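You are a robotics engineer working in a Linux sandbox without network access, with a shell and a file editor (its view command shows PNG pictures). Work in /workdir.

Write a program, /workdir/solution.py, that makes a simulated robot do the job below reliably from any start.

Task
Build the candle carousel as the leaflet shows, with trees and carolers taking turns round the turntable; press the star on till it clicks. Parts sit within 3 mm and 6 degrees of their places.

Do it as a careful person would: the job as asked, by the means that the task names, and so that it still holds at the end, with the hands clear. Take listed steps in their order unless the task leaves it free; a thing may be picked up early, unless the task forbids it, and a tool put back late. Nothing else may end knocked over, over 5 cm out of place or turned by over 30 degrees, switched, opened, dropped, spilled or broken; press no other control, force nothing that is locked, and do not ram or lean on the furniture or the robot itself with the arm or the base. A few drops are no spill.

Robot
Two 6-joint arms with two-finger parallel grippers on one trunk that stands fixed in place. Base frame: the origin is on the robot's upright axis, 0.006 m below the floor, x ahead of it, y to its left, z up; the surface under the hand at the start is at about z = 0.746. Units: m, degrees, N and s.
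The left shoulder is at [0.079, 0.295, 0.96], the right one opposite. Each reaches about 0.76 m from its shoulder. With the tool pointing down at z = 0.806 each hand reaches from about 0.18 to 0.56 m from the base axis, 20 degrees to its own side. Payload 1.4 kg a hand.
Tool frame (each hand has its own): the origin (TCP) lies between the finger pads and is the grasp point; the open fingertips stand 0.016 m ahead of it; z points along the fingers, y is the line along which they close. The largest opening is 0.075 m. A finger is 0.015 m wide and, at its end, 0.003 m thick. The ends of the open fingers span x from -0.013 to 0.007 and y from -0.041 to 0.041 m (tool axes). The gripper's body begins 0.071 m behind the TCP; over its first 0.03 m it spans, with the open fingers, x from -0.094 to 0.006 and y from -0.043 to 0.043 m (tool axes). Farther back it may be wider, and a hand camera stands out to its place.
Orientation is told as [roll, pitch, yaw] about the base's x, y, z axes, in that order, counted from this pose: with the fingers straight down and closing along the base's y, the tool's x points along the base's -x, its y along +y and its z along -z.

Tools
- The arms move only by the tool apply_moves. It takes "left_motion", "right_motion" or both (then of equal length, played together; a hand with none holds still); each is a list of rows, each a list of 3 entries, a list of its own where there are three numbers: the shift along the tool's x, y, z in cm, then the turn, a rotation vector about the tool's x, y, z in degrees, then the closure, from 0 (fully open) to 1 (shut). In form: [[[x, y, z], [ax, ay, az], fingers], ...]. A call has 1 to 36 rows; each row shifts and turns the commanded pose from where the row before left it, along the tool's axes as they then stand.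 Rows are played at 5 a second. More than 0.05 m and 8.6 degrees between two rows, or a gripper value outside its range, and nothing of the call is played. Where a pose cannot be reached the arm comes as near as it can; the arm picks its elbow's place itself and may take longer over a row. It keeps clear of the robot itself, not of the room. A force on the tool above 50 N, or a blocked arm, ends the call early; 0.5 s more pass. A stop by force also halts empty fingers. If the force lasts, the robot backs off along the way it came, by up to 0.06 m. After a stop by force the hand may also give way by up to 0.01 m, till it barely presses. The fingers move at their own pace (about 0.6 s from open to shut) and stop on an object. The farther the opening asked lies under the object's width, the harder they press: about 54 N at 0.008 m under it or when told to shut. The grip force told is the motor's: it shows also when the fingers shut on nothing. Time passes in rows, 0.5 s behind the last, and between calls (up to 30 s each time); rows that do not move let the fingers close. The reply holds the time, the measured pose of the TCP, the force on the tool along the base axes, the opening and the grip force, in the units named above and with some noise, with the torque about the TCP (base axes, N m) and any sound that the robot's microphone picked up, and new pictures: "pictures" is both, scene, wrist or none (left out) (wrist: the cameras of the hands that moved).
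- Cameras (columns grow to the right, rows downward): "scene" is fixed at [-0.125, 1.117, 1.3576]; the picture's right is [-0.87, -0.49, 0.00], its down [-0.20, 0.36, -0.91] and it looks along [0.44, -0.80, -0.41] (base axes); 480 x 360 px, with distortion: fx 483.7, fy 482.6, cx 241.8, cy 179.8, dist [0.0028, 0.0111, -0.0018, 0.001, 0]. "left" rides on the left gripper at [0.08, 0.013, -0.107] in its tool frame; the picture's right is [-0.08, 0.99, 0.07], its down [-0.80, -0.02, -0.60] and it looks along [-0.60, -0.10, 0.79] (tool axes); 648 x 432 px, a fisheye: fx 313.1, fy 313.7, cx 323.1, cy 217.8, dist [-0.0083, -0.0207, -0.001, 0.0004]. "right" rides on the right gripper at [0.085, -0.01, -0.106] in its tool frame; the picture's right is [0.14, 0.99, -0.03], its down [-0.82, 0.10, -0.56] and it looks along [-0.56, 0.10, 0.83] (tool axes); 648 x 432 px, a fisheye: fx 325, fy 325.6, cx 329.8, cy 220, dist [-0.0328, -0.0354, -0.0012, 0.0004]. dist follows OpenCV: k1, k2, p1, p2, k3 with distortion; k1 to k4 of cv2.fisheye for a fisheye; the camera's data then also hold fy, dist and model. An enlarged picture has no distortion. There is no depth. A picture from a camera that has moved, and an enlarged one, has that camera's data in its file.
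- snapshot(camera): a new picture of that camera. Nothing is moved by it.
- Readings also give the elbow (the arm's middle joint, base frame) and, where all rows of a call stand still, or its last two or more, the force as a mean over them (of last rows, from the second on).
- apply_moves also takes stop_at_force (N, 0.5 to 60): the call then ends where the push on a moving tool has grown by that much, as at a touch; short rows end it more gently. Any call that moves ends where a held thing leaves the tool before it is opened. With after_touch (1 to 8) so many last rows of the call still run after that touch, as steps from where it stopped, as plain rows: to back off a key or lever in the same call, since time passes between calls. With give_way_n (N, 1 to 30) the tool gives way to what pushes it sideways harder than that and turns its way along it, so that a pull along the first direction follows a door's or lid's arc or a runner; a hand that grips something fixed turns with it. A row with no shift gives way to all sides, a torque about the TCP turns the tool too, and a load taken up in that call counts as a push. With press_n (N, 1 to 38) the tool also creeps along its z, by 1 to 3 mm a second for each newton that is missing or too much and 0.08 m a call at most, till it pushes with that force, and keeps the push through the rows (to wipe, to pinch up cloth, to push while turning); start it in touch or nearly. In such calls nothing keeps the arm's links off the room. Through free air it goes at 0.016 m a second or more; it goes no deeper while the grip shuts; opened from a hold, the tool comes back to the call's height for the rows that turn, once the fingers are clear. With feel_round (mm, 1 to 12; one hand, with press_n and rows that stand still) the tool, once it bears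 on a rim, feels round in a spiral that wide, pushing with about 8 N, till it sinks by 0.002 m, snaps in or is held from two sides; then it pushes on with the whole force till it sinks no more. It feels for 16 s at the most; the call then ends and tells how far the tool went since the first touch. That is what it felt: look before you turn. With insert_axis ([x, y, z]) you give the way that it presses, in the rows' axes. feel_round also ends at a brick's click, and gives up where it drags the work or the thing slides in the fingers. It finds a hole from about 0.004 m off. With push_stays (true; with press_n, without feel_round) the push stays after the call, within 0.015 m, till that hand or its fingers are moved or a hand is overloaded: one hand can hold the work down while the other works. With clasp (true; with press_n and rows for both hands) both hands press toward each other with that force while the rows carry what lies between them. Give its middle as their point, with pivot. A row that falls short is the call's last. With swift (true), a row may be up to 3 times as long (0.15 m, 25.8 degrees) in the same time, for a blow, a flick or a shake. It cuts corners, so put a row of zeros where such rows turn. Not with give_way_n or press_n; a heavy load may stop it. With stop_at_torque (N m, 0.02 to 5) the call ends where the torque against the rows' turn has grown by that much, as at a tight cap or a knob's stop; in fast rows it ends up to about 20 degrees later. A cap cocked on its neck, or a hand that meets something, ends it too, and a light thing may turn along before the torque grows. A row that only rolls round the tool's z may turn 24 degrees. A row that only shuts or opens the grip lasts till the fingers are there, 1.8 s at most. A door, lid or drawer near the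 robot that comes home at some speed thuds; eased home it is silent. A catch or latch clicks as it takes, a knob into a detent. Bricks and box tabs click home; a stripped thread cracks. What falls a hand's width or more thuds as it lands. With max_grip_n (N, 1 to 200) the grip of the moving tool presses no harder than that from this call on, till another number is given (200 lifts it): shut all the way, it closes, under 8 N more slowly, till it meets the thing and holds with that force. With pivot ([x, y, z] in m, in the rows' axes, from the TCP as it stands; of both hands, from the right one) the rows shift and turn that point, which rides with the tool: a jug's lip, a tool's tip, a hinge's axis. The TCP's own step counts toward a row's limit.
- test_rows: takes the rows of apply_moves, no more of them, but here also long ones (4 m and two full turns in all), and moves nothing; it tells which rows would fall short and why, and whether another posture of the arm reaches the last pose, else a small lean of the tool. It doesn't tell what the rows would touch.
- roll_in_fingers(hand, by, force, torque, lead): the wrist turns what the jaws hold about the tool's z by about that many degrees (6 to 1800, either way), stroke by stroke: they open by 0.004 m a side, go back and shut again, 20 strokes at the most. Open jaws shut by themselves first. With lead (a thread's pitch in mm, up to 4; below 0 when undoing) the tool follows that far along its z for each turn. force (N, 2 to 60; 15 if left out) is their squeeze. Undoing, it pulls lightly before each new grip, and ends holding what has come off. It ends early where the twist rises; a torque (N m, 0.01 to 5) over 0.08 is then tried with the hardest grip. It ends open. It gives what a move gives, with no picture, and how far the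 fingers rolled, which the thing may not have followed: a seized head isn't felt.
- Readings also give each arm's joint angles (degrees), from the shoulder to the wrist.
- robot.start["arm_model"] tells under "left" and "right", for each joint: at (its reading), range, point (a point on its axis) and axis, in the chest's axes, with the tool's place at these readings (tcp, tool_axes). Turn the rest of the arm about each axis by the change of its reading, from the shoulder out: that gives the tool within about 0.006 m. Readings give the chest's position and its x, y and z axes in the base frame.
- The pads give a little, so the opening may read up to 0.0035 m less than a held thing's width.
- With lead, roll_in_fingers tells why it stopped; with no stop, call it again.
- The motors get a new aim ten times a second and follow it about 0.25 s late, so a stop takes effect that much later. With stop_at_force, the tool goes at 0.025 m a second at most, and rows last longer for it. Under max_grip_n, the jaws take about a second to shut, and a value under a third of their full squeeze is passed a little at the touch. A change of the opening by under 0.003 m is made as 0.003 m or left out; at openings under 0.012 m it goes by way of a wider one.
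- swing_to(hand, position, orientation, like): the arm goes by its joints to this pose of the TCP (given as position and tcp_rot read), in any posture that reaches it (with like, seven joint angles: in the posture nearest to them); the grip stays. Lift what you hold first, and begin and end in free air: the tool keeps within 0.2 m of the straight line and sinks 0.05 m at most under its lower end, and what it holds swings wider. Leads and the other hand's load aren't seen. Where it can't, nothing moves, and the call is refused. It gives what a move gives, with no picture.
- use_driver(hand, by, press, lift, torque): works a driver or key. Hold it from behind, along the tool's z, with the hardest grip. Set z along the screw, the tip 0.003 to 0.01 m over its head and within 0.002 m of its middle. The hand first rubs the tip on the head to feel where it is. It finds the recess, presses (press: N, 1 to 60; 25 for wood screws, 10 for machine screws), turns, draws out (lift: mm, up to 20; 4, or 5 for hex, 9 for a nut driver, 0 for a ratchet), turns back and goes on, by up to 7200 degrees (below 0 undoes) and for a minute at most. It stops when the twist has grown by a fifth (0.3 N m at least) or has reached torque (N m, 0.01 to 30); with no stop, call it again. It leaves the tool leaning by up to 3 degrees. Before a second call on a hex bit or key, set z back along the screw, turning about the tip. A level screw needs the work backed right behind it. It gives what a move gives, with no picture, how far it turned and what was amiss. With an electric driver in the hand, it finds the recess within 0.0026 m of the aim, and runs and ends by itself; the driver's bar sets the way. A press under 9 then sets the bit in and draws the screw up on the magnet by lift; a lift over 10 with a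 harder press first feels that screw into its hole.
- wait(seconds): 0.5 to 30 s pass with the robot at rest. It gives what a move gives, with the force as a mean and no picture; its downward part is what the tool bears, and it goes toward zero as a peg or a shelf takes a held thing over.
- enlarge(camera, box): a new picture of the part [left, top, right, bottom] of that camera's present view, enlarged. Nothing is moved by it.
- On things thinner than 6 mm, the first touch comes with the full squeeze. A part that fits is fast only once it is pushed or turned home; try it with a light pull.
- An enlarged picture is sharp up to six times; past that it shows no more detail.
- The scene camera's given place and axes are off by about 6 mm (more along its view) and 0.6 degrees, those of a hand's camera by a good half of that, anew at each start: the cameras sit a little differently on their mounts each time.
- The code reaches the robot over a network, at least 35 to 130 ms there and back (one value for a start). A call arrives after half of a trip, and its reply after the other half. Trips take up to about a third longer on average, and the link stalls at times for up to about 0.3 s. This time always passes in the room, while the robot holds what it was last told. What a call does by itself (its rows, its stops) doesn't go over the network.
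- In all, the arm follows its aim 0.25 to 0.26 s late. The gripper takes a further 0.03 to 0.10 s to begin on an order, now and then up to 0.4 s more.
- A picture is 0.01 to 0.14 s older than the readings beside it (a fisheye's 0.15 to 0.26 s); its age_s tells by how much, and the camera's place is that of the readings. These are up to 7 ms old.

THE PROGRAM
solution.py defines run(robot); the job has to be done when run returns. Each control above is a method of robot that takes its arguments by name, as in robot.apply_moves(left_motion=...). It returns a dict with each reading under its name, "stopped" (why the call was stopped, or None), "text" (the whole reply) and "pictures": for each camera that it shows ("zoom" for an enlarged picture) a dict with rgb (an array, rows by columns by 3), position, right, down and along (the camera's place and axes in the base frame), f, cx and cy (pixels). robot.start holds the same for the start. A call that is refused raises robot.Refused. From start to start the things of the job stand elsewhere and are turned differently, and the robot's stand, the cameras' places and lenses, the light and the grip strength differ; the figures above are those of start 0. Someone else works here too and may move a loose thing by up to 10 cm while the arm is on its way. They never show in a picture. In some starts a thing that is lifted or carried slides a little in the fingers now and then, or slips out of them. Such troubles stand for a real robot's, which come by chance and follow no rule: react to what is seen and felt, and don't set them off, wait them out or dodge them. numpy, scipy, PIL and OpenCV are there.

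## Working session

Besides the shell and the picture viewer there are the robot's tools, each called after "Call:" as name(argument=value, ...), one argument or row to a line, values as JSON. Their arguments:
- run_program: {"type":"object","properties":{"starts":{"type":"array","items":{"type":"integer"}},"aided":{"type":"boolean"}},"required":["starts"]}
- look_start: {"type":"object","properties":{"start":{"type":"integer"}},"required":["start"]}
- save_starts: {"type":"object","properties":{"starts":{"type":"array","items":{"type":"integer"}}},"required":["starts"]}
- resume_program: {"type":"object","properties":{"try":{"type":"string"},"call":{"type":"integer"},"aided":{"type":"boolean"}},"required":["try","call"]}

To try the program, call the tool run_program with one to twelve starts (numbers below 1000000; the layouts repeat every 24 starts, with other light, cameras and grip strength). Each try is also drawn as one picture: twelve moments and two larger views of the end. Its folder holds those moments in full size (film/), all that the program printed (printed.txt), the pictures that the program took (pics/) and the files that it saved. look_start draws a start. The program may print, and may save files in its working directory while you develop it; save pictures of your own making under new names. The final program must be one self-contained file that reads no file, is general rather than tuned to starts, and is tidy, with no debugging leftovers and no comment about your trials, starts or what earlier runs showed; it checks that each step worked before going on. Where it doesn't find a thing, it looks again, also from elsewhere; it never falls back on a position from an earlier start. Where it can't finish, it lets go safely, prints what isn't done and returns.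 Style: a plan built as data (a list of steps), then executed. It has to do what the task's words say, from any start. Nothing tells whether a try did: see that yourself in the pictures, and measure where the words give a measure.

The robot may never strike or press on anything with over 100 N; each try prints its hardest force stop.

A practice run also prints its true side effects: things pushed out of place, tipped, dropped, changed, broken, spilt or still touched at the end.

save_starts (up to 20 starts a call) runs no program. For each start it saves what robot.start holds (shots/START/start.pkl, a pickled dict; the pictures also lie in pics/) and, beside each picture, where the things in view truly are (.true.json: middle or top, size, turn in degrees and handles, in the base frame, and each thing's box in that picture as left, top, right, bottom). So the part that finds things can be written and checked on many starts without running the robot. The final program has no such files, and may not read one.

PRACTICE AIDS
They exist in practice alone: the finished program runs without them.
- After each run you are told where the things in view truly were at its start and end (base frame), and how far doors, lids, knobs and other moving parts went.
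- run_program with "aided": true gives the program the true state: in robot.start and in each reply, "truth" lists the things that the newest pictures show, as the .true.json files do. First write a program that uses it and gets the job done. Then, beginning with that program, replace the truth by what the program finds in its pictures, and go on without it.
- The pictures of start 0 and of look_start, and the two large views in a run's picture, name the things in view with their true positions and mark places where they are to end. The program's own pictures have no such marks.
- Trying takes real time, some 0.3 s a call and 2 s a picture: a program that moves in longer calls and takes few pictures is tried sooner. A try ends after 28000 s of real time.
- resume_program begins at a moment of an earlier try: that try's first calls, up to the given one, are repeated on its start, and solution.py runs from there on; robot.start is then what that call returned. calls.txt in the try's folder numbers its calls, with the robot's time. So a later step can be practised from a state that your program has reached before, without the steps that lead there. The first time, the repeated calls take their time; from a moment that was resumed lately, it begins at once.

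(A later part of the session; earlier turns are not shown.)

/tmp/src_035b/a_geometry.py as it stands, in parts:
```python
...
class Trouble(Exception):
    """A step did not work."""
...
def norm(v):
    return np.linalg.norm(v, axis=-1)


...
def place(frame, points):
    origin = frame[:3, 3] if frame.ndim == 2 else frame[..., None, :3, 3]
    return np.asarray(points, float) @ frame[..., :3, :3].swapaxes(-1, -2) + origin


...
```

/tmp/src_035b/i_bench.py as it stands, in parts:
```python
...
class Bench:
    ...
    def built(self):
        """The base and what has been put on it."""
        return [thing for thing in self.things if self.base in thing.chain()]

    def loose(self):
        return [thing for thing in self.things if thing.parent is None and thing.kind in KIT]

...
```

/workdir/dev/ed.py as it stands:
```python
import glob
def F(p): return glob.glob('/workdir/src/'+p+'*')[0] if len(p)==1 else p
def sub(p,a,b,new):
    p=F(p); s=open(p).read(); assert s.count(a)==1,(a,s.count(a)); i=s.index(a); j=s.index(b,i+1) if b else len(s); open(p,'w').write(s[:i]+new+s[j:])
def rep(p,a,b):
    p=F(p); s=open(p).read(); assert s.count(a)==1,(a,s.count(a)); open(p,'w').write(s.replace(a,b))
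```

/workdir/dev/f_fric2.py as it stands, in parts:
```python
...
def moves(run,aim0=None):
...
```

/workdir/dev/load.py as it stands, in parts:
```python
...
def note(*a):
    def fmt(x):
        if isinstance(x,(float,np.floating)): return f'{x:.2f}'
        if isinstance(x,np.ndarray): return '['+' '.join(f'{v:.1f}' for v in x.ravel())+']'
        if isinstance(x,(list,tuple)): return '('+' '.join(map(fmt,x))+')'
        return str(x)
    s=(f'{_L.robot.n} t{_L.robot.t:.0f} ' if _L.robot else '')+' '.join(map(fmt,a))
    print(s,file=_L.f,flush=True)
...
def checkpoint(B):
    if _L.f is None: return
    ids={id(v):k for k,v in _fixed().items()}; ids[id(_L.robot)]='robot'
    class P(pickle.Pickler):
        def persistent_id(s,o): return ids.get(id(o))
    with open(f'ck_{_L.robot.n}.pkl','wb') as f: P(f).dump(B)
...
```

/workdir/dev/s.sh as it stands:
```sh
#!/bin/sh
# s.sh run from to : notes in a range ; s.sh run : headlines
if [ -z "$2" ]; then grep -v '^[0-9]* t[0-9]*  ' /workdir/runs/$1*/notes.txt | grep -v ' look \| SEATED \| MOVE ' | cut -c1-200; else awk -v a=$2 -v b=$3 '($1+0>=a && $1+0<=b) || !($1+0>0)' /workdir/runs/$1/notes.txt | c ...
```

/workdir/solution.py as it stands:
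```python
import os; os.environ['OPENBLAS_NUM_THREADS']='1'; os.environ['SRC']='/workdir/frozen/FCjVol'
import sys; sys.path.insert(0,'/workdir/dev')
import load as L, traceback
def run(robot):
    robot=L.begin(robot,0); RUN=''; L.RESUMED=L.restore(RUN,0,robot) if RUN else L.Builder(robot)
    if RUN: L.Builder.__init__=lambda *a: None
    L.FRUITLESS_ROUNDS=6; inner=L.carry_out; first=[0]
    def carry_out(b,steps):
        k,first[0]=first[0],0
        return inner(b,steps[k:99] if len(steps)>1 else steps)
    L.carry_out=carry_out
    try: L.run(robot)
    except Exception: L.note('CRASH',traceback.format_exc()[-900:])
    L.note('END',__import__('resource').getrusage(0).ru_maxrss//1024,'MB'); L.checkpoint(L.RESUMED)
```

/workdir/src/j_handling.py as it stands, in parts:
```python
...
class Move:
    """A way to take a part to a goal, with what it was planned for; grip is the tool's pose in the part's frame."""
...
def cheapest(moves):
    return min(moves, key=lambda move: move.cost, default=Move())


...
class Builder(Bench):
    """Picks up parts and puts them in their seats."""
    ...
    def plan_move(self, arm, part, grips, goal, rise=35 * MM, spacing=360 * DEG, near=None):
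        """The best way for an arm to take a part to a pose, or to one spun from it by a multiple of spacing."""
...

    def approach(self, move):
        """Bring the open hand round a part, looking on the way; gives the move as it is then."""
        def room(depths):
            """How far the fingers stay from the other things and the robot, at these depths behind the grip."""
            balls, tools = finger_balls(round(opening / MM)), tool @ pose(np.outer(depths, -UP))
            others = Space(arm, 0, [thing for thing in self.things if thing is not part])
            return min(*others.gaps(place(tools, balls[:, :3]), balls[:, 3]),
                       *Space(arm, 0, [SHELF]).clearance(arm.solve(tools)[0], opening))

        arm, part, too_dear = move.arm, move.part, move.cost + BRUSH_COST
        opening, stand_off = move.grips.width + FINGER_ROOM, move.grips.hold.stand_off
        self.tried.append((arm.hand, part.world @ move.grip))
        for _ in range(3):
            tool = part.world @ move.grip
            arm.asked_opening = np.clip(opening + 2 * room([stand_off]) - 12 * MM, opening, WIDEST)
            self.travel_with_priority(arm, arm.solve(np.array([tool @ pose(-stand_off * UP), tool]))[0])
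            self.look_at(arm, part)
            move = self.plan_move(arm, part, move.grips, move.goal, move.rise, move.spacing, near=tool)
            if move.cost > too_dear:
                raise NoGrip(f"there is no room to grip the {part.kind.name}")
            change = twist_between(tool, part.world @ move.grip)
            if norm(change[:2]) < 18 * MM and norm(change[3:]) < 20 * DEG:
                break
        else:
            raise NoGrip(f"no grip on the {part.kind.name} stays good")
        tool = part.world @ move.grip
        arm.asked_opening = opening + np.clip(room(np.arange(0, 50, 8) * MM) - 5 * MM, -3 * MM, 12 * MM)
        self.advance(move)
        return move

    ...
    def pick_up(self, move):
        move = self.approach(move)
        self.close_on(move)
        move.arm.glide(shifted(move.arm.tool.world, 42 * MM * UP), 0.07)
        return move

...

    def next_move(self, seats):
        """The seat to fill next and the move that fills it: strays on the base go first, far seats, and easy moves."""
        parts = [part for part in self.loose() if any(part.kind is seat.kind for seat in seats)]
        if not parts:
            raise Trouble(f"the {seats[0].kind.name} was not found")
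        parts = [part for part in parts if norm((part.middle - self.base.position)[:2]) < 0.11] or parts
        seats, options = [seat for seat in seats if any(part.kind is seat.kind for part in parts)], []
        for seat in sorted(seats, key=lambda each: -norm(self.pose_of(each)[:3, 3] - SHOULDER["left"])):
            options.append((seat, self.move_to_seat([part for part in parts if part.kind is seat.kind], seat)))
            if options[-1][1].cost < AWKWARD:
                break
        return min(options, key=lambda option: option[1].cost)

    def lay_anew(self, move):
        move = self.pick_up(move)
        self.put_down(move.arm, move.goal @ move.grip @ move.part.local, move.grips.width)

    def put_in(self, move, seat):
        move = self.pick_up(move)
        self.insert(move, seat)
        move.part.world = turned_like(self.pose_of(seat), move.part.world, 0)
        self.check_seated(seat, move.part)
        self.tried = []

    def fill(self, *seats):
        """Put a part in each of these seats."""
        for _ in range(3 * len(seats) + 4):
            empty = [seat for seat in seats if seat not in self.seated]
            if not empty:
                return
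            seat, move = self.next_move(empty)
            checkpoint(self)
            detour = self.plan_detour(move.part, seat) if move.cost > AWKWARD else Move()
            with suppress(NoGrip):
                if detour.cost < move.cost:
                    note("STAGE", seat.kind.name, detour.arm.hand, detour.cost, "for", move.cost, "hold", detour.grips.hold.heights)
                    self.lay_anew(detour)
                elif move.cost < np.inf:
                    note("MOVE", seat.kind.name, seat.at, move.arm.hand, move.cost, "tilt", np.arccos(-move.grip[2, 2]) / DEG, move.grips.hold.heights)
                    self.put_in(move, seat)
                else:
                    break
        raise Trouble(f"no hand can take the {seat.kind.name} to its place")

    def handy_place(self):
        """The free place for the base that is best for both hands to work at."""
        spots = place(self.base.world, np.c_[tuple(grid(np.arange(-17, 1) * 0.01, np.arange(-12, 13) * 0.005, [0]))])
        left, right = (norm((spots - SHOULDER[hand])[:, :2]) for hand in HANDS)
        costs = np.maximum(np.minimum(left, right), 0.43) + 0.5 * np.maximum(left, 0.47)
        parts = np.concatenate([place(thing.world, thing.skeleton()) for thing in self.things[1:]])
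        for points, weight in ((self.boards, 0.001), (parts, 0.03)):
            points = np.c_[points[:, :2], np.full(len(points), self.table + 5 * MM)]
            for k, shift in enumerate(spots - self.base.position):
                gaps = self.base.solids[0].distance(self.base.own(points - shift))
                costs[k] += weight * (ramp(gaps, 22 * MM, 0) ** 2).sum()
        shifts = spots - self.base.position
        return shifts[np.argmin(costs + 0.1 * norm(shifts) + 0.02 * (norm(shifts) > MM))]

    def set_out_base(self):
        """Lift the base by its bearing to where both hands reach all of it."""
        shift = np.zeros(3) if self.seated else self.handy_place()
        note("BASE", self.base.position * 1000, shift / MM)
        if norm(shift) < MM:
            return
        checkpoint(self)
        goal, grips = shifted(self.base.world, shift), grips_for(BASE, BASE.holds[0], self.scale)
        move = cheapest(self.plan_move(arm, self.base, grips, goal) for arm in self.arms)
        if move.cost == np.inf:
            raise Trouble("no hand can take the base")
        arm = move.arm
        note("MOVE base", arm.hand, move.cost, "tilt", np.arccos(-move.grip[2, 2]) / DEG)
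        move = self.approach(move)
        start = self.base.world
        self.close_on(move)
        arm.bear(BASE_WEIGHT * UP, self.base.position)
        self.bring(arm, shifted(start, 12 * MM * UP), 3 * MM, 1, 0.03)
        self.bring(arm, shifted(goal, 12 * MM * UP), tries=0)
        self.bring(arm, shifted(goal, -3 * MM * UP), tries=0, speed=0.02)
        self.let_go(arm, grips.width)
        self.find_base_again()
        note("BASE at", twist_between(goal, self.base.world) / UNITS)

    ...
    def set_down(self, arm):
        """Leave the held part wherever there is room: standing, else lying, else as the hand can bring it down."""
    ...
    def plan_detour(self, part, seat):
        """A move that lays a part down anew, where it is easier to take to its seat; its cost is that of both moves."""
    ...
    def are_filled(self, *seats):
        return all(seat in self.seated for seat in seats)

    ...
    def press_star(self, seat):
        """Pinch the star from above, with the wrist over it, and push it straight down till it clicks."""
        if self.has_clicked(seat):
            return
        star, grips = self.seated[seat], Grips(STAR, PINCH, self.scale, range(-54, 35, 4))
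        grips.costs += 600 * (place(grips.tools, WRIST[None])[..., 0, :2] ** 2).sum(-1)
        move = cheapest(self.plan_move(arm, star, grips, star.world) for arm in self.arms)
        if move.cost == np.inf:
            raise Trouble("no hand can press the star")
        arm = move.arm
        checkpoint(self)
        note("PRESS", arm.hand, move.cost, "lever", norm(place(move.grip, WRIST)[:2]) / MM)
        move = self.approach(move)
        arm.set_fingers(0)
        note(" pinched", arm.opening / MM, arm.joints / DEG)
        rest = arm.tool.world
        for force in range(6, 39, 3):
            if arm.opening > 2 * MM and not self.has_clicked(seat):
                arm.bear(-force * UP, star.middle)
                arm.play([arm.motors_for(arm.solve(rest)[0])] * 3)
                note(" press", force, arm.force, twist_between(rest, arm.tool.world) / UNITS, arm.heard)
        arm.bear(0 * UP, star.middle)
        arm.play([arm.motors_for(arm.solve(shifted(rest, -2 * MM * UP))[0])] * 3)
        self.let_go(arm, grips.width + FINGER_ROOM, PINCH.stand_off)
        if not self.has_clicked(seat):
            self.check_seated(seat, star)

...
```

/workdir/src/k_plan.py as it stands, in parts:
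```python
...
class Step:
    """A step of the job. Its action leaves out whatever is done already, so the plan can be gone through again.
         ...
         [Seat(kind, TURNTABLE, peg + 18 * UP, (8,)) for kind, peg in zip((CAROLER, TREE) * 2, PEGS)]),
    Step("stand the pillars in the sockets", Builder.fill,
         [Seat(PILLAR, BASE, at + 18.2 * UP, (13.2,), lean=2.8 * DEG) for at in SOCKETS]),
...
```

```bash
cd /workdir/dev && python - <<'E'
from ed import *
rep('j','''    def approach(self, move):''','''    def best_move(self, part, grips, goal):
        move = cheapest(self.plan_move(arm, part, grips, goal) for arm in self.arms)
        if move.cost == np.inf:
            raise Trouble(f"no hand can grip the {part.kind.name}")
        return move

    def approach(self, move):''')
rep('j','''        move = cheapest(self.plan_move(arm, self.base, grips, goal) for arm in self.arms)
        if move.cost == np.inf:
            raise Trouble("no hand can take the base")
        arm = move.arm
        note("MOVE base", arm.hand, move.cost, "tilt", np.arccos(-move.grip[2, 2]) / DEG)
        move = self.approach(move)
        start = self.base.world
''','''        move = self.approach(self.best_move(self.base, grips, goal))
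        arm, start = move.arm, self.base.world
        note("MOVE base", arm.hand, move.cost, "tilt", np.arccos(-move.grip[2, 2]) / DEG)
''')
rep('j','''        move = cheapest(self.plan_move(arm, star, grips, star.world) for arm in self.arms)
        if move.cost == np.inf:
            raise Trouble("no hand can press the star")
        arm = move.arm
        checkpoint(self)
        note("PRESS", arm.hand, move.cost, "lever", norm(place(move.grip, WRIST)[:2]) / MM)
        move = self.approach(move)
''','''        checkpoint(self)
        note("PRESS")
        arm = self.approach(self.best_move(star, grips, star.world)).arm
''')
rep('j','''        parts = [part for part in parts if norm((part.middle - self.base.position)[:2]) < 0.11] or parts
''','''        parts = [part for part in parts if part in self.strays()] or parts
''')
rep('j','''    def next_move(self, seats):''','''    def strays(self):
        """The loose parts that lie on the base or on what is built."""
        return [part for part in self.loose() if norm((part.middle - self.base.position)[:2]) < 0.11]

    def next_move(self, seats):''')
rep('j','that fills it: strays on the base go first, far seats, and easy moves.','that fills it: strays go first, far seats, and easy moves.')
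sub('j','    def fill(self','    def handy_place','''    def fill(self, *seats):
        """Put a part in each of these seats."""
        moves_left = 3 * len(seats) + 5
        while not self.are_filled(*seats):
            seat, move = self.next_move([seat for seat in seats if seat not in self.seated])
            checkpoint(self)
            detour = self.plan_detour(move.part, seat) if move.cost > AWKWARD else Move()
            if not moves_left or min(move.cost, detour.cost) == np.inf:
                raise Trouble(f"no hand can take the {seat.kind.name} to its place")
            moves_left -= 1
            with suppress(NoGrip):
                if detour.cost < move.cost:
                    note("STAGE", seat.kind.name, detour.arm.hand, detour.cost, "for", move.cost, "hold", detour.grips.hold.heights)
                    self.lay_anew(detour)
                else:
                    note("MOVE", seat.kind.name, seat.at, move.arm.hand, move.cost, "tilt", np.arccos(-move.grip[2, 2]) / DEG, move.grips.hold.heights)
                    self.put_in(move, seat)

    def stand_pillars(self, *seats):
        """Fill the pillars' seats; a cross that lies over them is laid aside first."""
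        for part in self.strays():
            if part.kind is CROSS and not self.are_filled(*seats):
                note("UNCOVER")
                move = self.best_move(part, grips_for(CROSS, CROSS.holds[0], self.scale), part.world)
                self.set_down(self.pick_up(move).arm)
        self.fill(*seats)

''')
rep('k','''Step("stand the pillars in the sockets", Builder.fill,''','''Step("stand the pillars in the sockets", Builder.stand_pillars,''')
E
cat mksol.sh; cat load.py
```

```text
#!/bin/sh
# usage: mksol.sh [run call firststep [laststep [rounds]]]   (firststep 0 = with recovery)
mkdir -p /workdir/frozen; D=$(mktemp -d /workdir/frozen/XXXXXX); cp /workdir/src/*.py $D; chmod 755 $D
cat > /workdir/solution.py <<X
import os; os.environ['OPENBLAS_NUM_THREADS']='1'; os.environ['SRC']='$D'
import sys; sys.path.insert(0,'/workdir/dev')
import load as L, traceback
def run(robot):
    robot=L.begin(robot,${2:-0}); RUN='$1'; L.RESUMED=L.restore(RUN,${2:-0},robot) if RUN else L.Builder(robot)
    if RUN: L.Builder.__init__=lambda *a: None
    L.FRUITLESS_ROUNDS=${5:-4}; inner=L.carry_out; first=[${3:-0}]
    def carry_out(b,steps):
        k,first[0]=first[0],0
        return inner(b,steps[k:${4:-99}] if len(steps)>1 else steps)
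    L.carry_out=carry_out
    try: L.run(robot)
    except Exception: L.note('CRASH',traceback.format_exc()[-900:])
    L.note('END',__import__('resource').getrusage(0).ru_maxrss//1024,'MB'); L.checkpoint(L.RESUMED)
X
import glob,sys,pickle,json,time,os
for _f in sorted(glob.glob(os.environ.get('SRC','/workdir/src')+'/*.py')): exec(compile(open(_f).read(),_f,'exec'))
np.set_printoptions(precision=2,suppress=True,linewidth=170)
UNITS=np.array([MM]*3+[DEG]*3)
class _L: robot=None; f=None
def note(*a):
    def fmt(x):
        if isinstance(x,(float,np.floating)): return f'{x:.2f}'
        if isinstance(x,np.ndarray): return '['+' '.join(f'{v:.1f}' for v in x.ravel())+']'
        if isinstance(x,(list,tuple)): return '('+' '.join(map(fmt,x))+')'
        return str(x)
    s=(f'{_L.robot.n} t{_L.robot.t:.0f} ' if _L.robot else '')+' '.join(map(fmt,a))
    print(s,file=_L.f,flush=True)
import io,traceback
def _fixed():
    d={k.name:k for k in list(KIT)+[BASE,RACK]}; d['SHELF']=SHELF
    for k in list(KIT)+[BASE,RACK]: d[k.name+'.solids']=k.solids
    for i,st in enumerate(PLAN):
        for j,s in enumerate(st.seats): d.setdefault(f'seat.{s.kind.name}.{j}',s)
    return d
def checkpoint(B):
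    if _L.f is None: return
    ids={id(v):k for k,v in _fixed().items()}; ids[id(_L.robot)]='robot'
    class P(pickle.Pickler):
        def persistent_id(s,o): return ids.get(id(o))
    with open(f'ck_{_L.robot.n}.pkl','wb') as f: P(f).dump(B)
def restore(run,n,robot):
    d=_fixed(); d['robot']=robot
    class P(pickle.Unpickler):
        def persistent_load(s,k): return d[k]
    B=P(open(f'/workdir/runs/{run}/ck_{n}.pkl','rb')).load()
    if not hasattr(B,'lost'): B.lost=[]
    if not hasattr(B,'calibrated'): B.calibrated=True
    for a in B.arms:
        if not hasattr(a,'strain'): a.strain=np.zeros(6)
        if not hasattr(a,'camera_data'): a.camera_data=pickle.load(open('/workdir/shots/2/start.pkl','rb'))['pictures'][a.hand]
    return B
def begin(robot,n=0):
    from harness import Recorder
    _L.robot=Recorder(robot,n); _L.f=open('notes.txt','w'); return _L.robot
```

```bash
cd /workdir && sh dev/mksol.sh 035_start123 374 7 9 6
```

```text
(no output)
```

Call:
resume_program(
  try="035_start123",
  call=374,
)

```text
start 123: the program ran to its end; ended at 676 s after 78 calls; force stops 0; side effects: none; picture: runs/036_start123/film.png
truly, at the start (base frame, m): carousel base middle [0.416, -0.018, 0.76], turned -86.0 degrees; carousel turntable middle [0.386, -0.453, 0.765], turned 104.0 degrees; green fir tree middle [0.292, 0.344, 0.772], turned 115.0 degrees; red caroler middle [0.275, 0.195, 0.775], turned 100.0 degrees; green fir tree middle [0.201, 0.197, 0.772], turned -152.0 degrees; red caroler middle [0.292, 0.248, 0.775], turned 130.0 degrees; carousel pillar middle [0.402, 0.292, 0.812], turned 18.0 degrees; carousel candle middle [0.369, 0.299, 0.784], turned -173.0 degrees; carousel pillar middle [0.409, 0.243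, 0.812], turned 54.0 degrees; carousel candle middle [0.372, 0.243, 0.784], turned -98.0 degrees; carousel pillar middle [0.432, 0.19, 0.812], turned -5.0 degrees; carousel candle middle [0.374, 0.187, 0.784], turned -177.0 degrees; carousel pillar middle [0.435, 0.135, 0.812], turned -87.0 degrees; carousel candle middle [0.377, 0.131, 0.784], turned -87.0 degrees; carousel cross middle [0.224, -0.246, 0.762], turned -169.0 degrees; carousel spindle middle [0.259, 0.284, 0.826], turned 160.0 degrees
truly, at the end (base frame, m): carousel base middle [0.386, -0.036, 0.76], turned -86.0 degrees; carousel turntable middle [0.387, -0.036, 0.784], turned -177.0 degrees; green fir tree middle [0.417, -0.034, 0.807], turned 31.0 degrees; red caroler middle [0.388, -0.067, 0.805], turned 87.0 degrees; green fir tree middle [0.356, -0.037, 0.807], turned 77.0 degrees; red caroler middle [0.385, -0.005, 0.805], turned -150.0 degrees; carousel pillar middle [0.336, 0.007, 0.824], turned -7.0 degrees; carousel candle middle [0.368, 0.299, 0.784], turned -173.0 degrees; carousel pillar middle [0.429, 0.014, 0.824], turned -3.0 degrees; carousel candle middle [0.371, 0.243, 0.784], turned -98.0 degrees; carousel pillar middle [0.343, -0.086, 0.824], turned -17.0 degrees; carousel candle middle [0.374, 0.187, 0.784], turned -177.0 degrees; carousel pillar middle [0.436, -0.078, 0.824], turned -95.0 degrees; carousel candle middle [0.377, 0.132, 0.784], turned -87.0 degrees; carousel cross middle [0.387, -0.036, 0.885], turned 94.0 degrees; carousel spindle middle [0.387, -0.036, 0.856], turned 89.0 degrees
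The carousel is built.
```

```bash
cd /workdir && sh dev/s.sh 036_start123 374 460 200 | grep -v "  build\|  load\| approach\| bring"
```

```text
374 t0 MOVE cross [0.0 0.0 132.8] right 0.94 tilt 32.00 (16 19)
376 t582   near [-0.8 0.4 -0.8 -0.1 -0.4 0.3] ()
377 t582   close cross [-1.2 0.3 0.8 0.9 2.2 -0.0] (0.77)
381 t589  closed 26.00 of 27.18 [2.4 0.9 2.4 0.3 -0.8 -0.1] [-1.4 0.5 -0.4]
392 t601  lined up [1.7 -1.3 0.3 0.2 -0.1 -0.3]
395 t604  lined up [-0.6 0.3 0.1 0.1 0.0 0.1]
398 t607  home 0.00 [-9.1 -7.4 -12.6 -2.1 2.3 0.1]
402 t611  lined up [-0.1 -0.1 -0.8 0.2 -0.1 0.1]
405 t616  home 1.50 [-1.2 -0.5 -0.3 -0.2 0.3 -0.3]
409 t621   pillars ((0.24 0.73) (0.18 0.87) (0.20 0.79) (0.10 0.83))
409 t621 SEATED cross [0.6 0.4 0.0 0.1 -0.0 0.2] 0.77 at [0.6 0.3 132.9]
409 t621 MOVE spindle [0.0 0.0 36.9] left 2.14 tilt 32.00 (132 142)
412 t629   near [0.3 0.1 -2.7 -0.2 0.1 0.1] ()
413 t629   close spindle [1.7 0.8 0.6 0.1 -0.1 0.0] (0.96)
420 t639  closed 6.30 of 7.57 [-1.0 1.0 -0.5 0.3 0.3 0.1] [0.4 1.1 0.2]
433 t655  lined up [1.2 1.6 0.9 0.1 -0.1 0.3]
436 t657  lined up [-1.3 -0.7 -1.0 -0.0 0.1 -0.2]
439 t661  home 0.00 [1.2 0.5 0.3 0.2 -0.2 0.4]
442 t664  lined up [-2.7 1.1 0.5 -0.2 0.3 -0.3]
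445 t667  lined up [-0.3 -0.5 1.3 -0.1 -0.3 0.1]
448 t670  home 0.00 [-1.1 0.2 0.3 0.2 0.1 -0.0]
452 t675 SEATED spindle [0.6 -0.6 -0.1 -0.3 0.1 0.0] 0.85 at [0.5 -0.6 36.8]
452 t675 END 178 MB
```

```bash
cd /workdir && sh dev/mksol.sh 035_start123 374 0 8 6
```

```text
(no output)
```

Call:
resume_program(
  try="035_start123",
  call=374,
)

```text
start 123: the program ran to its end; ended at 761 s after 113 calls; force stops 0; side effects: none; picture: runs/037_start123/film.png
truly, at the start (base frame, m): carousel base middle [0.416, -0.018, 0.76], turned -86.0 degrees; carousel turntable middle [0.386, -0.453, 0.765], turned 104.0 degrees; green fir tree middle [0.292, 0.344, 0.772], turned 115.0 degrees; red caroler middle [0.275, 0.195, 0.775], turned 100.0 degrees; green fir tree middle [0.201, 0.197, 0.772], turned -152.0 degrees; red caroler middle [0.292, 0.248, 0.775], turned 130.0 degrees; carousel pillar middle [0.402, 0.292, 0.812], turned 18.0 degrees; carousel candle middle [0.369, 0.299, 0.784], turned -173.0 degrees; carousel pillar middle [0.409, 0.243, 0.812], turned 54.0 degrees; carousel candle middle [0.372, 0.243, 0.784], turned -98.0 degrees; carousel pillar middle [0.432, 0.19, 0.812], turned -5.0 degrees; carousel candle middle [0.374, 0.187, 0.784], turned -177.0 degrees; carousel pillar middle [0.435, 0.135, 0.812], turned -87.0 degrees; carousel candle middle [0.377, 0.131, 0.784], turned -87.0 degrees; carousel cross middle [0.224, -0.246, 0.762], turned -169.0 degrees; carousel spindle middle [0.259, 0.284, 0.826], turned 160.0 degrees
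truly, at the end (base frame, m): carousel base middle [0.386, -0.035, 0.76], turned -86.0 degrees; carousel turntable middle [0.386, -0.035, 0.784], turned -177.0 degrees; green fir tree middle [0.417, -0.034, 0.807], turned 31.0 degrees; red caroler middle [0.387, -0.066, 0.805], turned 87.0 degrees; green fir tree middle [0.355, -0.037, 0.807], turned 77.0 degrees; red caroler middle [0.385, -0.005, 0.805], turned -150.0 degrees; carousel pillar middle [0.336, 0.008, 0.824], turned 9.0 degrees; carousel candle middle [0.368, 0.299, 0.784], turned -173.0 degrees; carousel pillar middle [0.428, 0.014, 0.824], turned -3.0 degrees; carousel candle middle [0.371, 0.243, 0.784], turned -98.0 degrees; carousel pillar middle [0.344, -0.085, 0.824], turned -17.0 degrees; carousel candle middle [0.374, 0.187, 0.784], turned -177.0 degrees; carousel pillar middle [0.436, -0.078, 0.824], turned -95.0 degrees; carousel candle middle [0.377, 0.132, 0.784], turned -87.0 degrees; carousel cross middle [0.386, -0.035, 0.885], turned 94.0 degrees; carousel spindle middle [0.258, 0.285, 0.826], turned 160.0 degrees
The carousel is built.
```

```bash
cd /workdir && sh dev/s.sh 037_start123 374 760 200 | grep -v "  build\|  load\| approach\| bring"
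```

```text
378 t586 base again 0.80 [389.5 -30.5 738.9]
382 t590 INSPECT ((turntable 0.74 False) (caroler 0.66 False) (tree 0.61 False) (tree 0.67 False) (caroler 0.72 False) (pillar 0.73 False) (pillar 0.77 False) (pillar 0.74 False) (pillar 0.75 False))
382 t590   pillars ((3.24 0.73) (0.15 0.77) (0.63 0.75) (5.63 0.75))
402 t636 stock 10 () ()
402 t636 BASE [389.5 -30.5 738.9] [0.0 0.0 0.0]
402 t636 UNCOVER
404 t644   near [-0.5 0.7 0.0 -0.0 -0.1 0.1] ()
405 t644   close cross [-0.7 0.2 0.9 -0.2 0.1 0.0] (0.78)
409 t650  closed 26.00 of 27.18 [2.1 1.5 2.7 0.4 -0.6 -0.0] [0.0 0.7 -0.1]
415 t664 MOVE pillar [48.1 -48.1 18.2] right 0.76 tilt 24.00 (70 98)
417 t669   near [0.7 -0.5 -1.3 -0.0 -0.1 -0.3] ()
418 t669   close pillar [-3.4 -1.1 -0.7 -1.7 3.2 -0.0] (0.87)
422 t676  closed 15.00 of 16.41 [0.7 -0.0 0.8 -0.1 -0.1 -0.0] [-0.7 -0.6 0.8]
431 t687  lined up [-0.2 -1.0 -1.1 -0.3 0.3 -0.2]
434 t690  home 0.00 [-0.3 0.3 0.3 0.4 0.0 0.3]
438 t694 SEATED pillar [0.4 -0.0 -0.1 0.0 -0.0 0.0] 0.79 at [48.5 -48.2 18.1]
438 t694 MOVE pillar [-48.1 48.1 18.2] right 0.75 tilt 24.00 (70 98)
441 t701   near [0.8 2.0 -0.7 0.0 -0.0 -0.0] ()
442 t701   close pillar [-0.9 -1.4 -0.9 -1.9 1.2 0.0] (0.83)
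448 t710  closed 15.00 of 16.41 [0.5 0.3 0.4 0.0 -0.1 -0.0] [0.2 0.5 3.0]
457 t720  lined up [-0.1 0.8 1.1 0.4 -0.1 -0.3]
460 t724  home 0.00 [0.4 -0.1 0.2 -0.2 0.1 -0.0]
464 t728 SEATED pillar [-0.2 0.3 -0.0 0.0 -0.1 -0.0] 0.73 at [-48.3 48.4 18.2]
464 t728 MOVE cross [0.0 0.0 132.8] right 1.33 tilt 24.00 (16 19)
466 t734   near [-3.0 2.3 0.1 0.3 -0.2 -0.0] ()
467 t734   close cross [-0.9 0.7 0.6 0.2 0.0 0.1] (0.83)
471 t740  closed 25.60 of 27.18 [0.1 -0.0 0.3 -0.0 -0.1 0.0] [0.3 -1.0 0.1]
480 t752  lined up [-0.3 -0.0 0.3 0.3 -0.1 -0.1]
483 t756  home 0.00 [-0.0 -0.9 -0.2 -0.1 -0.0 0.1]
487 t760   pillars ((0.27 0.80) (0.16 0.76) (0.21 0.73) (0.08 0.74))
487 t760 SEATED cross [-0.1 0.4 0.0 0.0 0.1 -0.1] 0.82 at [-0.0 0.4 132.8]
487 t760 END 271 MB
```

```bash
cd /workdir && sh dev/mksol.sh '' '' '' '' 6 && ls runs/037_start123 | grep -v ck_ ; df -h /workdir | tail -1
```

```text
calls.txt
film
film.png
notes.txt
pics
printed.txt
rec.pkl
solution.py
/dev/vda        252G   15G   67G  19% /
```

Call:
run_program(
  starts=[140,141,143,146,147,161],
)

```text
start 140: the program ran to its end; ended at 826 s after 535 calls; force stops 0; side effects: none; picture: runs/038_start140/film.png
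truly, at the start (base frame, m): carousel base middle [0.402, 0.081, 0.759], turned -89.0 degrees; carousel turntable middle [0.275, -0.292, 0.772], turned -81.0 degrees; green fir tree middle [0.335, 0.521, 0.754], turned -8.0 degrees; red caroler middle [0.223, 0.507, 0.753], turned 1.0 degrees; green fir tree middle [0.164, 0.478, 0.771], turned 151.0 degrees; red caroler middle [0.285, 0.326, 0.775], turned 169.0 degrees; carousel pillar middle [0.418, 0.427, 0.816], turned -152.0 degrees; carousel candle middle [0.355, 0.426, 0.785], turned 132.0 degrees; carousel pillar middle [0.419, 0.366, 0.816], turned -137.0 degrees; carousel candle middle [0.356, 0.365, 0.785], turned 121.0 degrees; carousel pillar middle [0.42, 0.306, 0.816], turned 15.0 degrees; carousel candle middle [0.357, 0.305, 0.785], turned 160.0 degrees; carousel pillar middle [0.421, 0.245, 0.816], turned -89.0 degrees; carousel candle middle [0.358, 0.244, 0.785], turned -89.0 degrees; carousel cross middle [0.227, -0.162, 0.762], turned 101.0 degrees; carousel spindle middle [0.234, 0.393, 0.831], turned -63.0 degrees
truly, at the end (base frame, m): carousel base middle [0.402, 0.081, 0.759], turned -89.0 degrees; carousel turntable middle [0.402, 0.08, 0.785], turned -95.0 degrees; green fir tree middle [0.406, 0.113, 0.81], turned -87.0 degrees; red caroler middle [0.37, 0.083, 0.808], turned -86.0 degrees; green fir tree middle [0.399, 0.047, 0.81], turned -4.0 degrees; red caroler middle [0.435, 0.077, 0.808], turned 102.0 degrees; carousel pillar middle [0.351, 0.13, 0.828], turned 163.0 degrees; carousel candle middle [0.491, 0.082, 0.798], turned 162.0 degrees; carousel pillar middle [0.352, 0.029, 0.828], turned 163.0 degrees; carousel candle middle [0.401, 0.169, 0.798], turned 31.0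 degrees; carousel pillar middle [0.451, 0.132, 0.828], turned -31.0 degrees; carousel candle middle [0.313, 0.079, 0.798], turned 130.0 degrees; carousel pillar middle [0.453, 0.031, 0.828], turned -135.0 degrees; carousel candle middle [0.404, -0.008, 0.798], turned -74.0 degrees; carousel cross middle [0.403, 0.08, 0.894], turned -179.0 degrees; carousel spindle middle [0.403, 0.081, 0.863], turned -91.0 degrees
The carousel is built.

start 141: the program ran to its end; ended at 823 s after 557 calls; force stops 0; side effects: none; picture: runs/038_start141/film.png
truly, at the start (base frame, m): carousel base middle [0.485, -0.169, 0.76], turned -106.0 degrees; carousel turntable middle [0.261, -0.49, 0.771], turned 110.0 degrees; green fir tree middle [0.411, 0.099, 0.776], turned -144.0 degrees; red caroler middle [0.383, 0.126, 0.774], turned -154.0 degrees; green fir tree middle [0.416, 0.02, 0.776], turned -104.0 degrees; red caroler middle [0.437, 0.24, 0.768], turned -159.0 degrees; carousel pillar middle [0.534, 0.15, 0.81], turned -78.0 degrees; carousel candle middle [0.506, 0.164, 0.783], turned -51.0 degrees; carousel pillar middle [0.548, 0.099, 0.81], turned -40.0 degrees; carousel candle middle [0.494, 0.112, 0.783], turned -86.0 degrees; carousel pillar middle [0.535, 0.046, 0.81], turned 18.0 degrees; carousel candle middle [0.481, 0.059, 0.783], turned 6.0 degrees; carousel pillar middle [0.522, -0.006, 0.81], turned -104.0 degrees; carousel candle middle [0.468, 0.007, 0.783], turned -104.0 degrees; carousel cross middle [0.279, -0.385, 0.762], turned 83.0 degrees; carousel spindle middle [0.379, 0.179, 0.823], turned 128.0 degrees
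truly, at the end (base frame, m): carousel base middle [0.424, -0.123, 0.76], turned -106.0 degrees; carousel turntable middle [0.424, -0.123, 0.782], turned 165.0 degrees; green fir tree middle [0.395, -0.115, 0.805], turned -145.0 degrees; red caroler middle [0.417, -0.151, 0.803], turned -158.0 degrees; green fir tree middle [0.453, -0.131, 0.805], turned -120.0 degrees; red caroler middle [0.432, -0.094, 0.803], turned 139.0 degrees; carousel pillar middle [0.369, -0.154, 0.821], turned -110.0 degrees; carousel candle middle [0.446, -0.047, 0.794], turned -113.0 degrees; carousel pillar middle [0.393, -0.067, 0.821], turned -88.0 degrees; carousel candle middle [0.348, -0.101, 0.794], turned -102.0 degrees; carousel pillar middle [0.479, -0.092, 0.821], turned 12.0 degrees; carousel candle middle [0.402, -0.198, 0.794], turned 19.0 degrees; carousel pillar middle [0.455, -0.178, 0.821], turned -137.0 degrees; carousel candle middle [0.5, -0.145, 0.794], turned -91.0 degrees; carousel cross middle [0.425, -0.123, 0.88], turned 164.0 degrees; carousel spindle middle [0.425, -0.122, 0.852], turned 95.0 degrees
Could not set out the base: the hand did not get to the base.
The carousel is built.

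start 143: the program ran to its end; ended at 944 s after 592 calls; force stops 0; side effects: none; picture: runs/038_start143/film.png
truly, at the start (base frame, m): carousel base middle [0.401, 0.017, 0.749], turned -75.0 degrees; carousel turntable middle [0.35, -0.373, 0.759], turned 145.0 degrees; green fir tree middle [0.213, 0.238, 0.76], turned 8.0 degrees; red caroler middle [0.356, 0.399, 0.757], turned 36.0 degrees; green fir tree middle [0.319, 0.171, 0.765], turned -82.0 degrees; red caroler middle [0.273, 0.213, 0.763], turned 88.0 degrees; carousel pillar middle [0.405, 0.348, 0.799], turned 26.0 degrees; carousel candle middle [0.349, 0.339, 0.772], turned 109.0 degrees; carousel pillar middle [0.39, 0.307, 0.799], turned -146.0 degrees; carousel candle middle [0.357, 0.286, 0.772], turned -47.0 degrees; carousel pillar middle [0.394, 0.244, 0.799], turned 67.0 degrees; carousel candle middle [0.346, 0.219, 0.772], turned -5.0 degrees; carousel pillar middle [0.428, 0.187, 0.799], turned -82.0 degrees; carousel candle middle [0.373, 0.179, 0.772], turned -82.0 degrees; carousel cross middle [0.369, -0.215, 0.751], turned -85.0 degrees; carousel spindle middle [0.247, 0.299, 0.813], turned -174.0 degrees
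truly, at the end (base frame, m): carousel base middle [0.401, 0.017, 0.749], turned -75.0 degrees; carousel turntable middle [0.401, 0.017, 0.771], turned -167.0 degrees; green fir tree middle [0.372, 0.01, 0.794], turned -79.0 degrees; red caroler middle [0.394, 0.046, 0.792], turned 24.0 degrees; green fir tree middle [0.43, 0.024, 0.794], turned 40.0 degrees; red caroler middle [0.408, -0.012, 0.792], turned -16.0 degrees; carousel pillar middle [0.347, 0.049, 0.811], turned -16.0 degrees; carousel candle middle [0.382, 0.094, 0.783], turned 7.0 degrees; carousel pillar middle [0.434, 0.072, 0.811], turned 127.0 degrees; carousel candle middle [0.478, 0.037, 0.783], turned -75.0 degrees; carousel pillar middle [0.369, -0.038, 0.811], turned 24.0 degrees; carousel candle middle [0.324, -0.003, 0.783], turned 0.0 degrees; carousel pillar middle [0.456, -0.015, 0.811], turned -109.0 degrees; carousel candle middle [0.421, -0.06, 0.783], turned -50.0 degrees; carousel cross middle [0.402, 0.017, 0.87], turned -75.0 degrees; carousel spindle middle [0.401, 0.017, 0.841], turned 175.0 degrees
The carousel is built.

start 146: the program ran to its end; ended at 847 s after 572 calls; force stops 0; side effects: none; picture: runs/038_start146/film.png
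truly, at the start (base frame, m): carousel base middle [0.48, 0.016, 0.762], turned -73.0 degrees; carousel turntable middle [0.403, -0.316, 0.774], turned 157.0 degrees; green fir tree middle [0.364, 0.381, 0.773], turned -19.0 degrees; red caroler middle [0.358, 0.213, 0.776], turned 89.0 degrees; green fir tree middle [0.231, 0.156, 0.773], turned -95.0 degrees; red caroler middle [0.325, 0.297, 0.776], turned 120.0 degrees; carousel pillar middle [0.428, 0.345, 0.812], turned -127.0 degrees; carousel candle middle [0.396, 0.327, 0.785], turned 148.0 degrees; carousel pillar middle [0.443, 0.266, 0.812], turned 19.0 degrees; carousel candle middle [0.406, 0.274, 0.785], turned -164.0 degrees; carousel pillar middle [0.47, 0.232, 0.812], turned 46.0 degrees; carousel candle middle [0.416, 0.221, 0.785], turned 100.0 degrees; carousel pillar middle [0.48, 0.179, 0.812], turned -79.0 degrees; carousel candle middle [0.426, 0.169, 0.785], turned -79.0 degrees; carousel cross middle [0.411, -0.192, 0.764], turned 84.0 degrees; carousel spindle middle [0.285, 0.297, 0.825], turned 173.0 degrees
truly, at the end (base frame, m): carousel base middle [0.371, 0.007, 0.762], turned -73.0 degrees; carousel turntable middle [0.371, 0.008, 0.785], turned -163.0 degrees; green fir tree middle [0.343, -0.001, 0.807], turned 116.0 degrees; red caroler middle [0.38, -0.021, 0.805], turned 30.0 degrees; green fir tree middle [0.399, 0.016, 0.807], turned -138.0 degrees; red caroler middle [0.362, 0.035, 0.805], turned 136.0 degrees; carousel pillar middle [0.426, -0.022, 0.823], turned -169.0 degrees; carousel candle middle [0.446, 0.03, 0.796], turned 120.0 degrees; carousel pillar middle [0.401, 0.063, 0.823], turned 36.0 degrees; carousel candle middle [0.348, 0.082, 0.796], turned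 122.0 degrees; carousel pillar middle [0.316, 0.037, 0.823], turned 18.0 degrees; carousel candle middle [0.296, -0.015, 0.796], turned 135.0 degrees; carousel pillar middle [0.341, -0.048, 0.823], turned -77.0 degrees; carousel candle middle [0.394, -0.068, 0.796], turned -32.0 degrees; carousel cross middle [0.372, 0.007, 0.882], turned 107.0 degrees; carousel spindle middle [0.371, 0.007, 0.854], turned 145.0 degrees
The carousel is built.

start 147: the program ran to its end; ended at 955 s after 603 calls; force stops 0; side effects: none; picture: runs/038_start147/film.png
truly, at the start (base frame, m): carousel base middle [0.416, -0.018, 0.76], turned -86.0 degrees; carousel turntable middle [0.386, -0.453, 0.765], turned 104.0 degrees; green fir tree middle [0.292, 0.344, 0.772], turned 115.0 degrees; red caroler middle [0.275, 0.195, 0.775], turned 100.0 degrees; green fir tree middle [0.201, 0.197, 0.772], turned -152.0 degrees; red caroler middle [0.292, 0.248, 0.775], turned 130.0 degrees; carousel pillar middle [0.402, 0.292, 0.812], turned 18.0 degrees; carousel candle middle [0.369, 0.299, 0.784], turned -173.0 degrees; carousel pillar middle [0.409, 0.243, 0.812], turned 54.0 degrees; carousel candle middle [0.372, 0.243, 0.784], turned -98.0 degrees; carousel pillar middle [0.432, 0.19, 0.812], turned -5.0 degrees; carousel candle middle [0.374, 0.187, 0.784], turned -177.0 degrees; carousel pillar middle [0.435, 0.135, 0.812], turned -87.0 degrees; carousel candle middle [0.377, 0.131, 0.784], turned -87.0 degrees; carousel cross middle [0.224, -0.246, 0.762], turned -169.0 degrees; carousel spindle middle [0.259, 0.284, 0.826], turned 160.0 degrees
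truly, at the end (base frame, m): carousel base middle [0.385, -0.034, 0.76], turned -86.0 degrees; carousel turntable middle [0.386, -0.034, 0.784], turned -176.0 degrees; green fir tree middle [0.417, -0.033, 0.807], turned 29.0 degrees; red caroler middle [0.388, -0.065, 0.805], turned 75.0 degrees; green fir tree middle [0.355, -0.037, 0.807], turned 64.0 degrees; red caroler middle [0.384, -0.004, 0.805], turned -150.0 degrees; carousel pillar middle [0.336, 0.009, 0.824], turned -7.0 degrees; carousel candle middle [0.379, 0.048, 0.796], turned 162.0 degrees; carousel pillar middle [0.428, 0.016, 0.824], turned -1.0 degrees; carousel candle middle [0.303, -0.04, 0.796], turned 162.0 degrees; carousel pillar middle [0.343, -0.084, 0.824], turned -15.0 degrees; carousel candle middle [0.467, -0.027, 0.796], turned 157.0 degrees; carousel pillar middle [0.436, -0.077, 0.824], turned -96.0 degrees; carousel candle middle [0.392, -0.115, 0.796], turned -67.0 degrees; carousel cross middle [0.386, -0.034, 0.885], turned 94.0 degrees; carousel spindle middle [0.385, -0.035, 0.856], turned 163.0 degrees
Could not set the turntable in the bearing: the fingers missed the turntable.
The carousel is built.

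start 161: the program ran to its end; ended at 1051 s after 634 calls; force stops 0; side effects: none; picture: runs/038_start161/film.png
truly, at the start (base frame, m): carousel base middle [0.382, 0.01, 0.746], turned -88.0 degrees; carousel turntable middle [0.281, -0.349, 0.756], turned 0.0 degrees; green fir tree middle [0.258, 0.338, 0.763], turned 80.0 degrees; red caroler middle [0.202, 0.327, 0.761], turned 8.0 degrees; green fir tree middle [0.194, 0.167, 0.757], turned 82.0 degrees; red caroler middle [0.191, 0.366, 0.755], turned -106.0 degrees; carousel pillar middle [0.389, 0.33, 0.798], turned -51.0 degrees; carousel candle middle [0.332, 0.326, 0.77], turned 83.0 degrees; carousel pillar middle [0.372, 0.286, 0.798], turned 62.0 degrees; carousel candle middle [0.337, 0.271, 0.77], turned 1.0 degrees; carousel pillar middle [0.398, 0.221, 0.798], turned 113.0 degrees; carousel candle middle [0.341, 0.216, 0.77], turned -128.0 degrees; carousel pillar middle [0.402, 0.166, 0.798], turned -85.0 degrees; carousel candle middle [0.345, 0.162, 0.77], turned -85.0 degrees; carousel cross middle [0.295, -0.192, 0.748], turned 4.0 degrees; carousel spindle middle [0.222, 0.309, 0.811], turned 165.0 degrees
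truly, at the end (base frame, m): carousel base middle [0.383, 0.01, 0.746], turned -88.0 degrees; carousel turntable middle [0.383, 0.01, 0.769], turned 90.0 degrees; green fir tree middle [0.383, -0.02, 0.792], turned -99.0 degrees; red caroler middle [0.413, 0.01, 0.79], turned 100.0 degrees; green fir tree middle [0.384, 0.04, 0.792], turned -127.0 degrees; red caroler middle [0.353, 0.01, 0.79], turned 73.0 degrees; carousel pillar middle [0.339, -0.037, 0.809], turned -140.0 degrees; carousel candle middle [0.302, 0.007, 0.781], turned 69.0 degrees; carousel pillar middle [0.335, 0.054, 0.809], turned 2.0 degrees; carousel candle middle [0.38, 0.09, 0.781], turned -14.0 degrees; carousel pillar middle [0.426, 0.057, 0.809], turned 98.0 degrees; carousel candle middle [0.386, -0.071, 0.781], turned -128.0 degrees; carousel pillar middle [0.43, -0.034, 0.809], turned -70.0 degrees; carousel candle middle [0.463, 0.013, 0.781], turned -100.0 degrees; carousel cross middle [0.383, 0.011, 0.869], turned 2.0 degrees; carousel spindle middle [0.383, 0.01, 0.84], turned 166.0 degrees
Could not lay the cross on the pillars: the base is not where it was.
The carousel is built.
```

```bash
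cd /workdir; for s in 141 147 161; do echo == $s; grep -B9 TROUBLE runs/038_start$s/notes.txt | cut -c1-170; done; for s in 140 141 143 146 147 161; do grep -h " press " runs/038_start$s/notes.txt | tail -1 | cut -c1-150; grep -c "SECOND LOOK" runs/038_start$s/notes.txt; done; ls runs/038_start140/film
```

```text
== 141
46 t97 stock 8 ((candle 0.68)) ()
49 t127   close candle [-1.0 0.9 2.2 0.6 0.2 0.0] (0.91)
49 t127  scrutiny candle [478.4 1.6 776.6] 0.22 merit 0.79 0.91 spare 0.32
49 t127 BASE [492.0 -176.0 737.1] [-156.6 69.1 0.0]
51 t130   near [1.0 0.1 -1.4 -0.2 -0.1 0.0] ()
52 t130   close base [0.1 0.5 -0.2 0.0 -0.0 0.1] (0.83)
53 t132  approach [0.4 -0.9 -1.3 -0.0 0.1 -0.0] [0.4 -0.9 -1.3 -0.0 0.1 -0.0] open 47.00
54 t134  approach [-0.6 -0.3 0.0 -0.0 -0.1 -0.0] [-0.6 -0.3 0.0 -0.0 -0.1 -0.0] open 47.00
57 t137  approach [2.1 1.1 -12.6 0.2 -0.3 0.3] [2.2 1.2 -12.8 0.2 -0.3 0.1] open 46.80
58 t139 TROUBLE set out the base : the hand did not get to the base 
== 147
78 t170 base again 0.82 [387.9 -31.0 739.0]
78 t170 BASE at [-4.3 -0.8 0.0 0.0 0.0 -0.1]
78 t170 MOVE turntable [0.0 0.0 18.6] right 1.01 tilt 16.00 (31 35)
80 t174   near [1.5 -0.4 -1.2 0.0 -0.1 -0.1] ()
81 t174   close turntable [1.0 -0.1 -0.6 -0.0 -0.3 0.0] (0.89)
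82 t176  approach [-0.2 -0.1 1.0 -0.2 -0.4 -0.0] [-0.2 -0.1 1.0 -0.2 -0.4 -0.0] open 41.00
83 t178  approach [-0.1 -0.2 -0.4 -0.1 -0.1 0.0] [-0.1 -0.2 -0.4 -0.1 -0.1 0.0] open 41.00
85 t180  approach [0.6 -1.0 0.4 -0.2 -0.2 0.1] [-0.8 -0.2 0.3 0.0 0.1 -0.1] open 41.00
86 t182  closed 6.10 of 18.42 [-0.8 0.1 -0.0 0.0 0.2 -0.0] [-0.3 0.0 -0.7]
88 t185 TROUBLE set the turntable in the bearing : the fingers missed the turntable 
== 161
341 t554 SEATED pillar [-0.2 0.4 0.1 -0.3 0.2 0.0] 0.78 at [-48.3 48.5 18.3]
341 t554 MOVE cross [0.0 0.0 132.8] left 1.29 tilt 24.00 (16 19)
344 t561   near [-6.5 2.0 -5.0 0.4 0.5 -0.9] ()
345 t561   close cross [-0.1 0.9 1.4 -0.2 0.2 -0.1] (0.83)
346 t564  approach [-1.0 0.0 -0.4 0.1 0.2 0.2] [-1.0 0.0 -0.4 0.1 0.2 0.2] open 49.90
347 t565  approach [-0.5 0.3 -0.7 -0.1 0.0 -0.1] [-0.5 0.3 -0.7 -0.1 0.0 -0.1] open 49.90
349 t568  approach [-0.9 2.2 -1.8 0.5 0.1 0.1] [-0.4 0.1 -0.7 0.1 0.1 0.0] open 49.90
350 t569  closed 25.20 of 26.65 [0.6 -0.4 0.1 -0.1 -0.1 0.0] [-0.9 0.1 0.1]
353 t593   build 1 0.30 ([0.0 0.0 0.0 0.0 0.0 0.0] [0.5 -3.6 -1.0 -1.1 1.0 -0.4])
353 t593 TROUBLE lay the cross on the pillars : the base is not where it was 
525 t810  press 9 [-0.5 -0.6 7.5] [-0.6 1.0 -2.8 0.2 0.2 0.1] snap
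0
546 t806  press 15 [0.4 -0.1 13.3] [-0.1 -0.5 -3.4 -0.3 0.4 0.0] snap
0
581 t927  press 21 [0.2 0.6 18.9] [-3.9 3.1 -6.1 1.1 1.4 -0.0] snap
0
562 t832  press 15 [1.0 -1.1 14.3] [-2.5 2.3 -3.8 0.9 1.0 -0.0] snap
0
592 t938  press 6 [0.7 -0.1 6.8] [-1.4 -1.1 -2.5 -0.3 0.4 -0.0] snap
0
623 t1034  press 12 [0.1 0.1 9.3] [-2.0 -1.8 -3.9 -0.6 0.7 -0.0] snap
0
00_0s.png
01_26s.png
02_71s.png
03_122s.png
04_156s.png
05_196s.png
06_266s.png
07_335s.png
08_418s.png
09_519s.png
10_676s.png
11_826s.png
```

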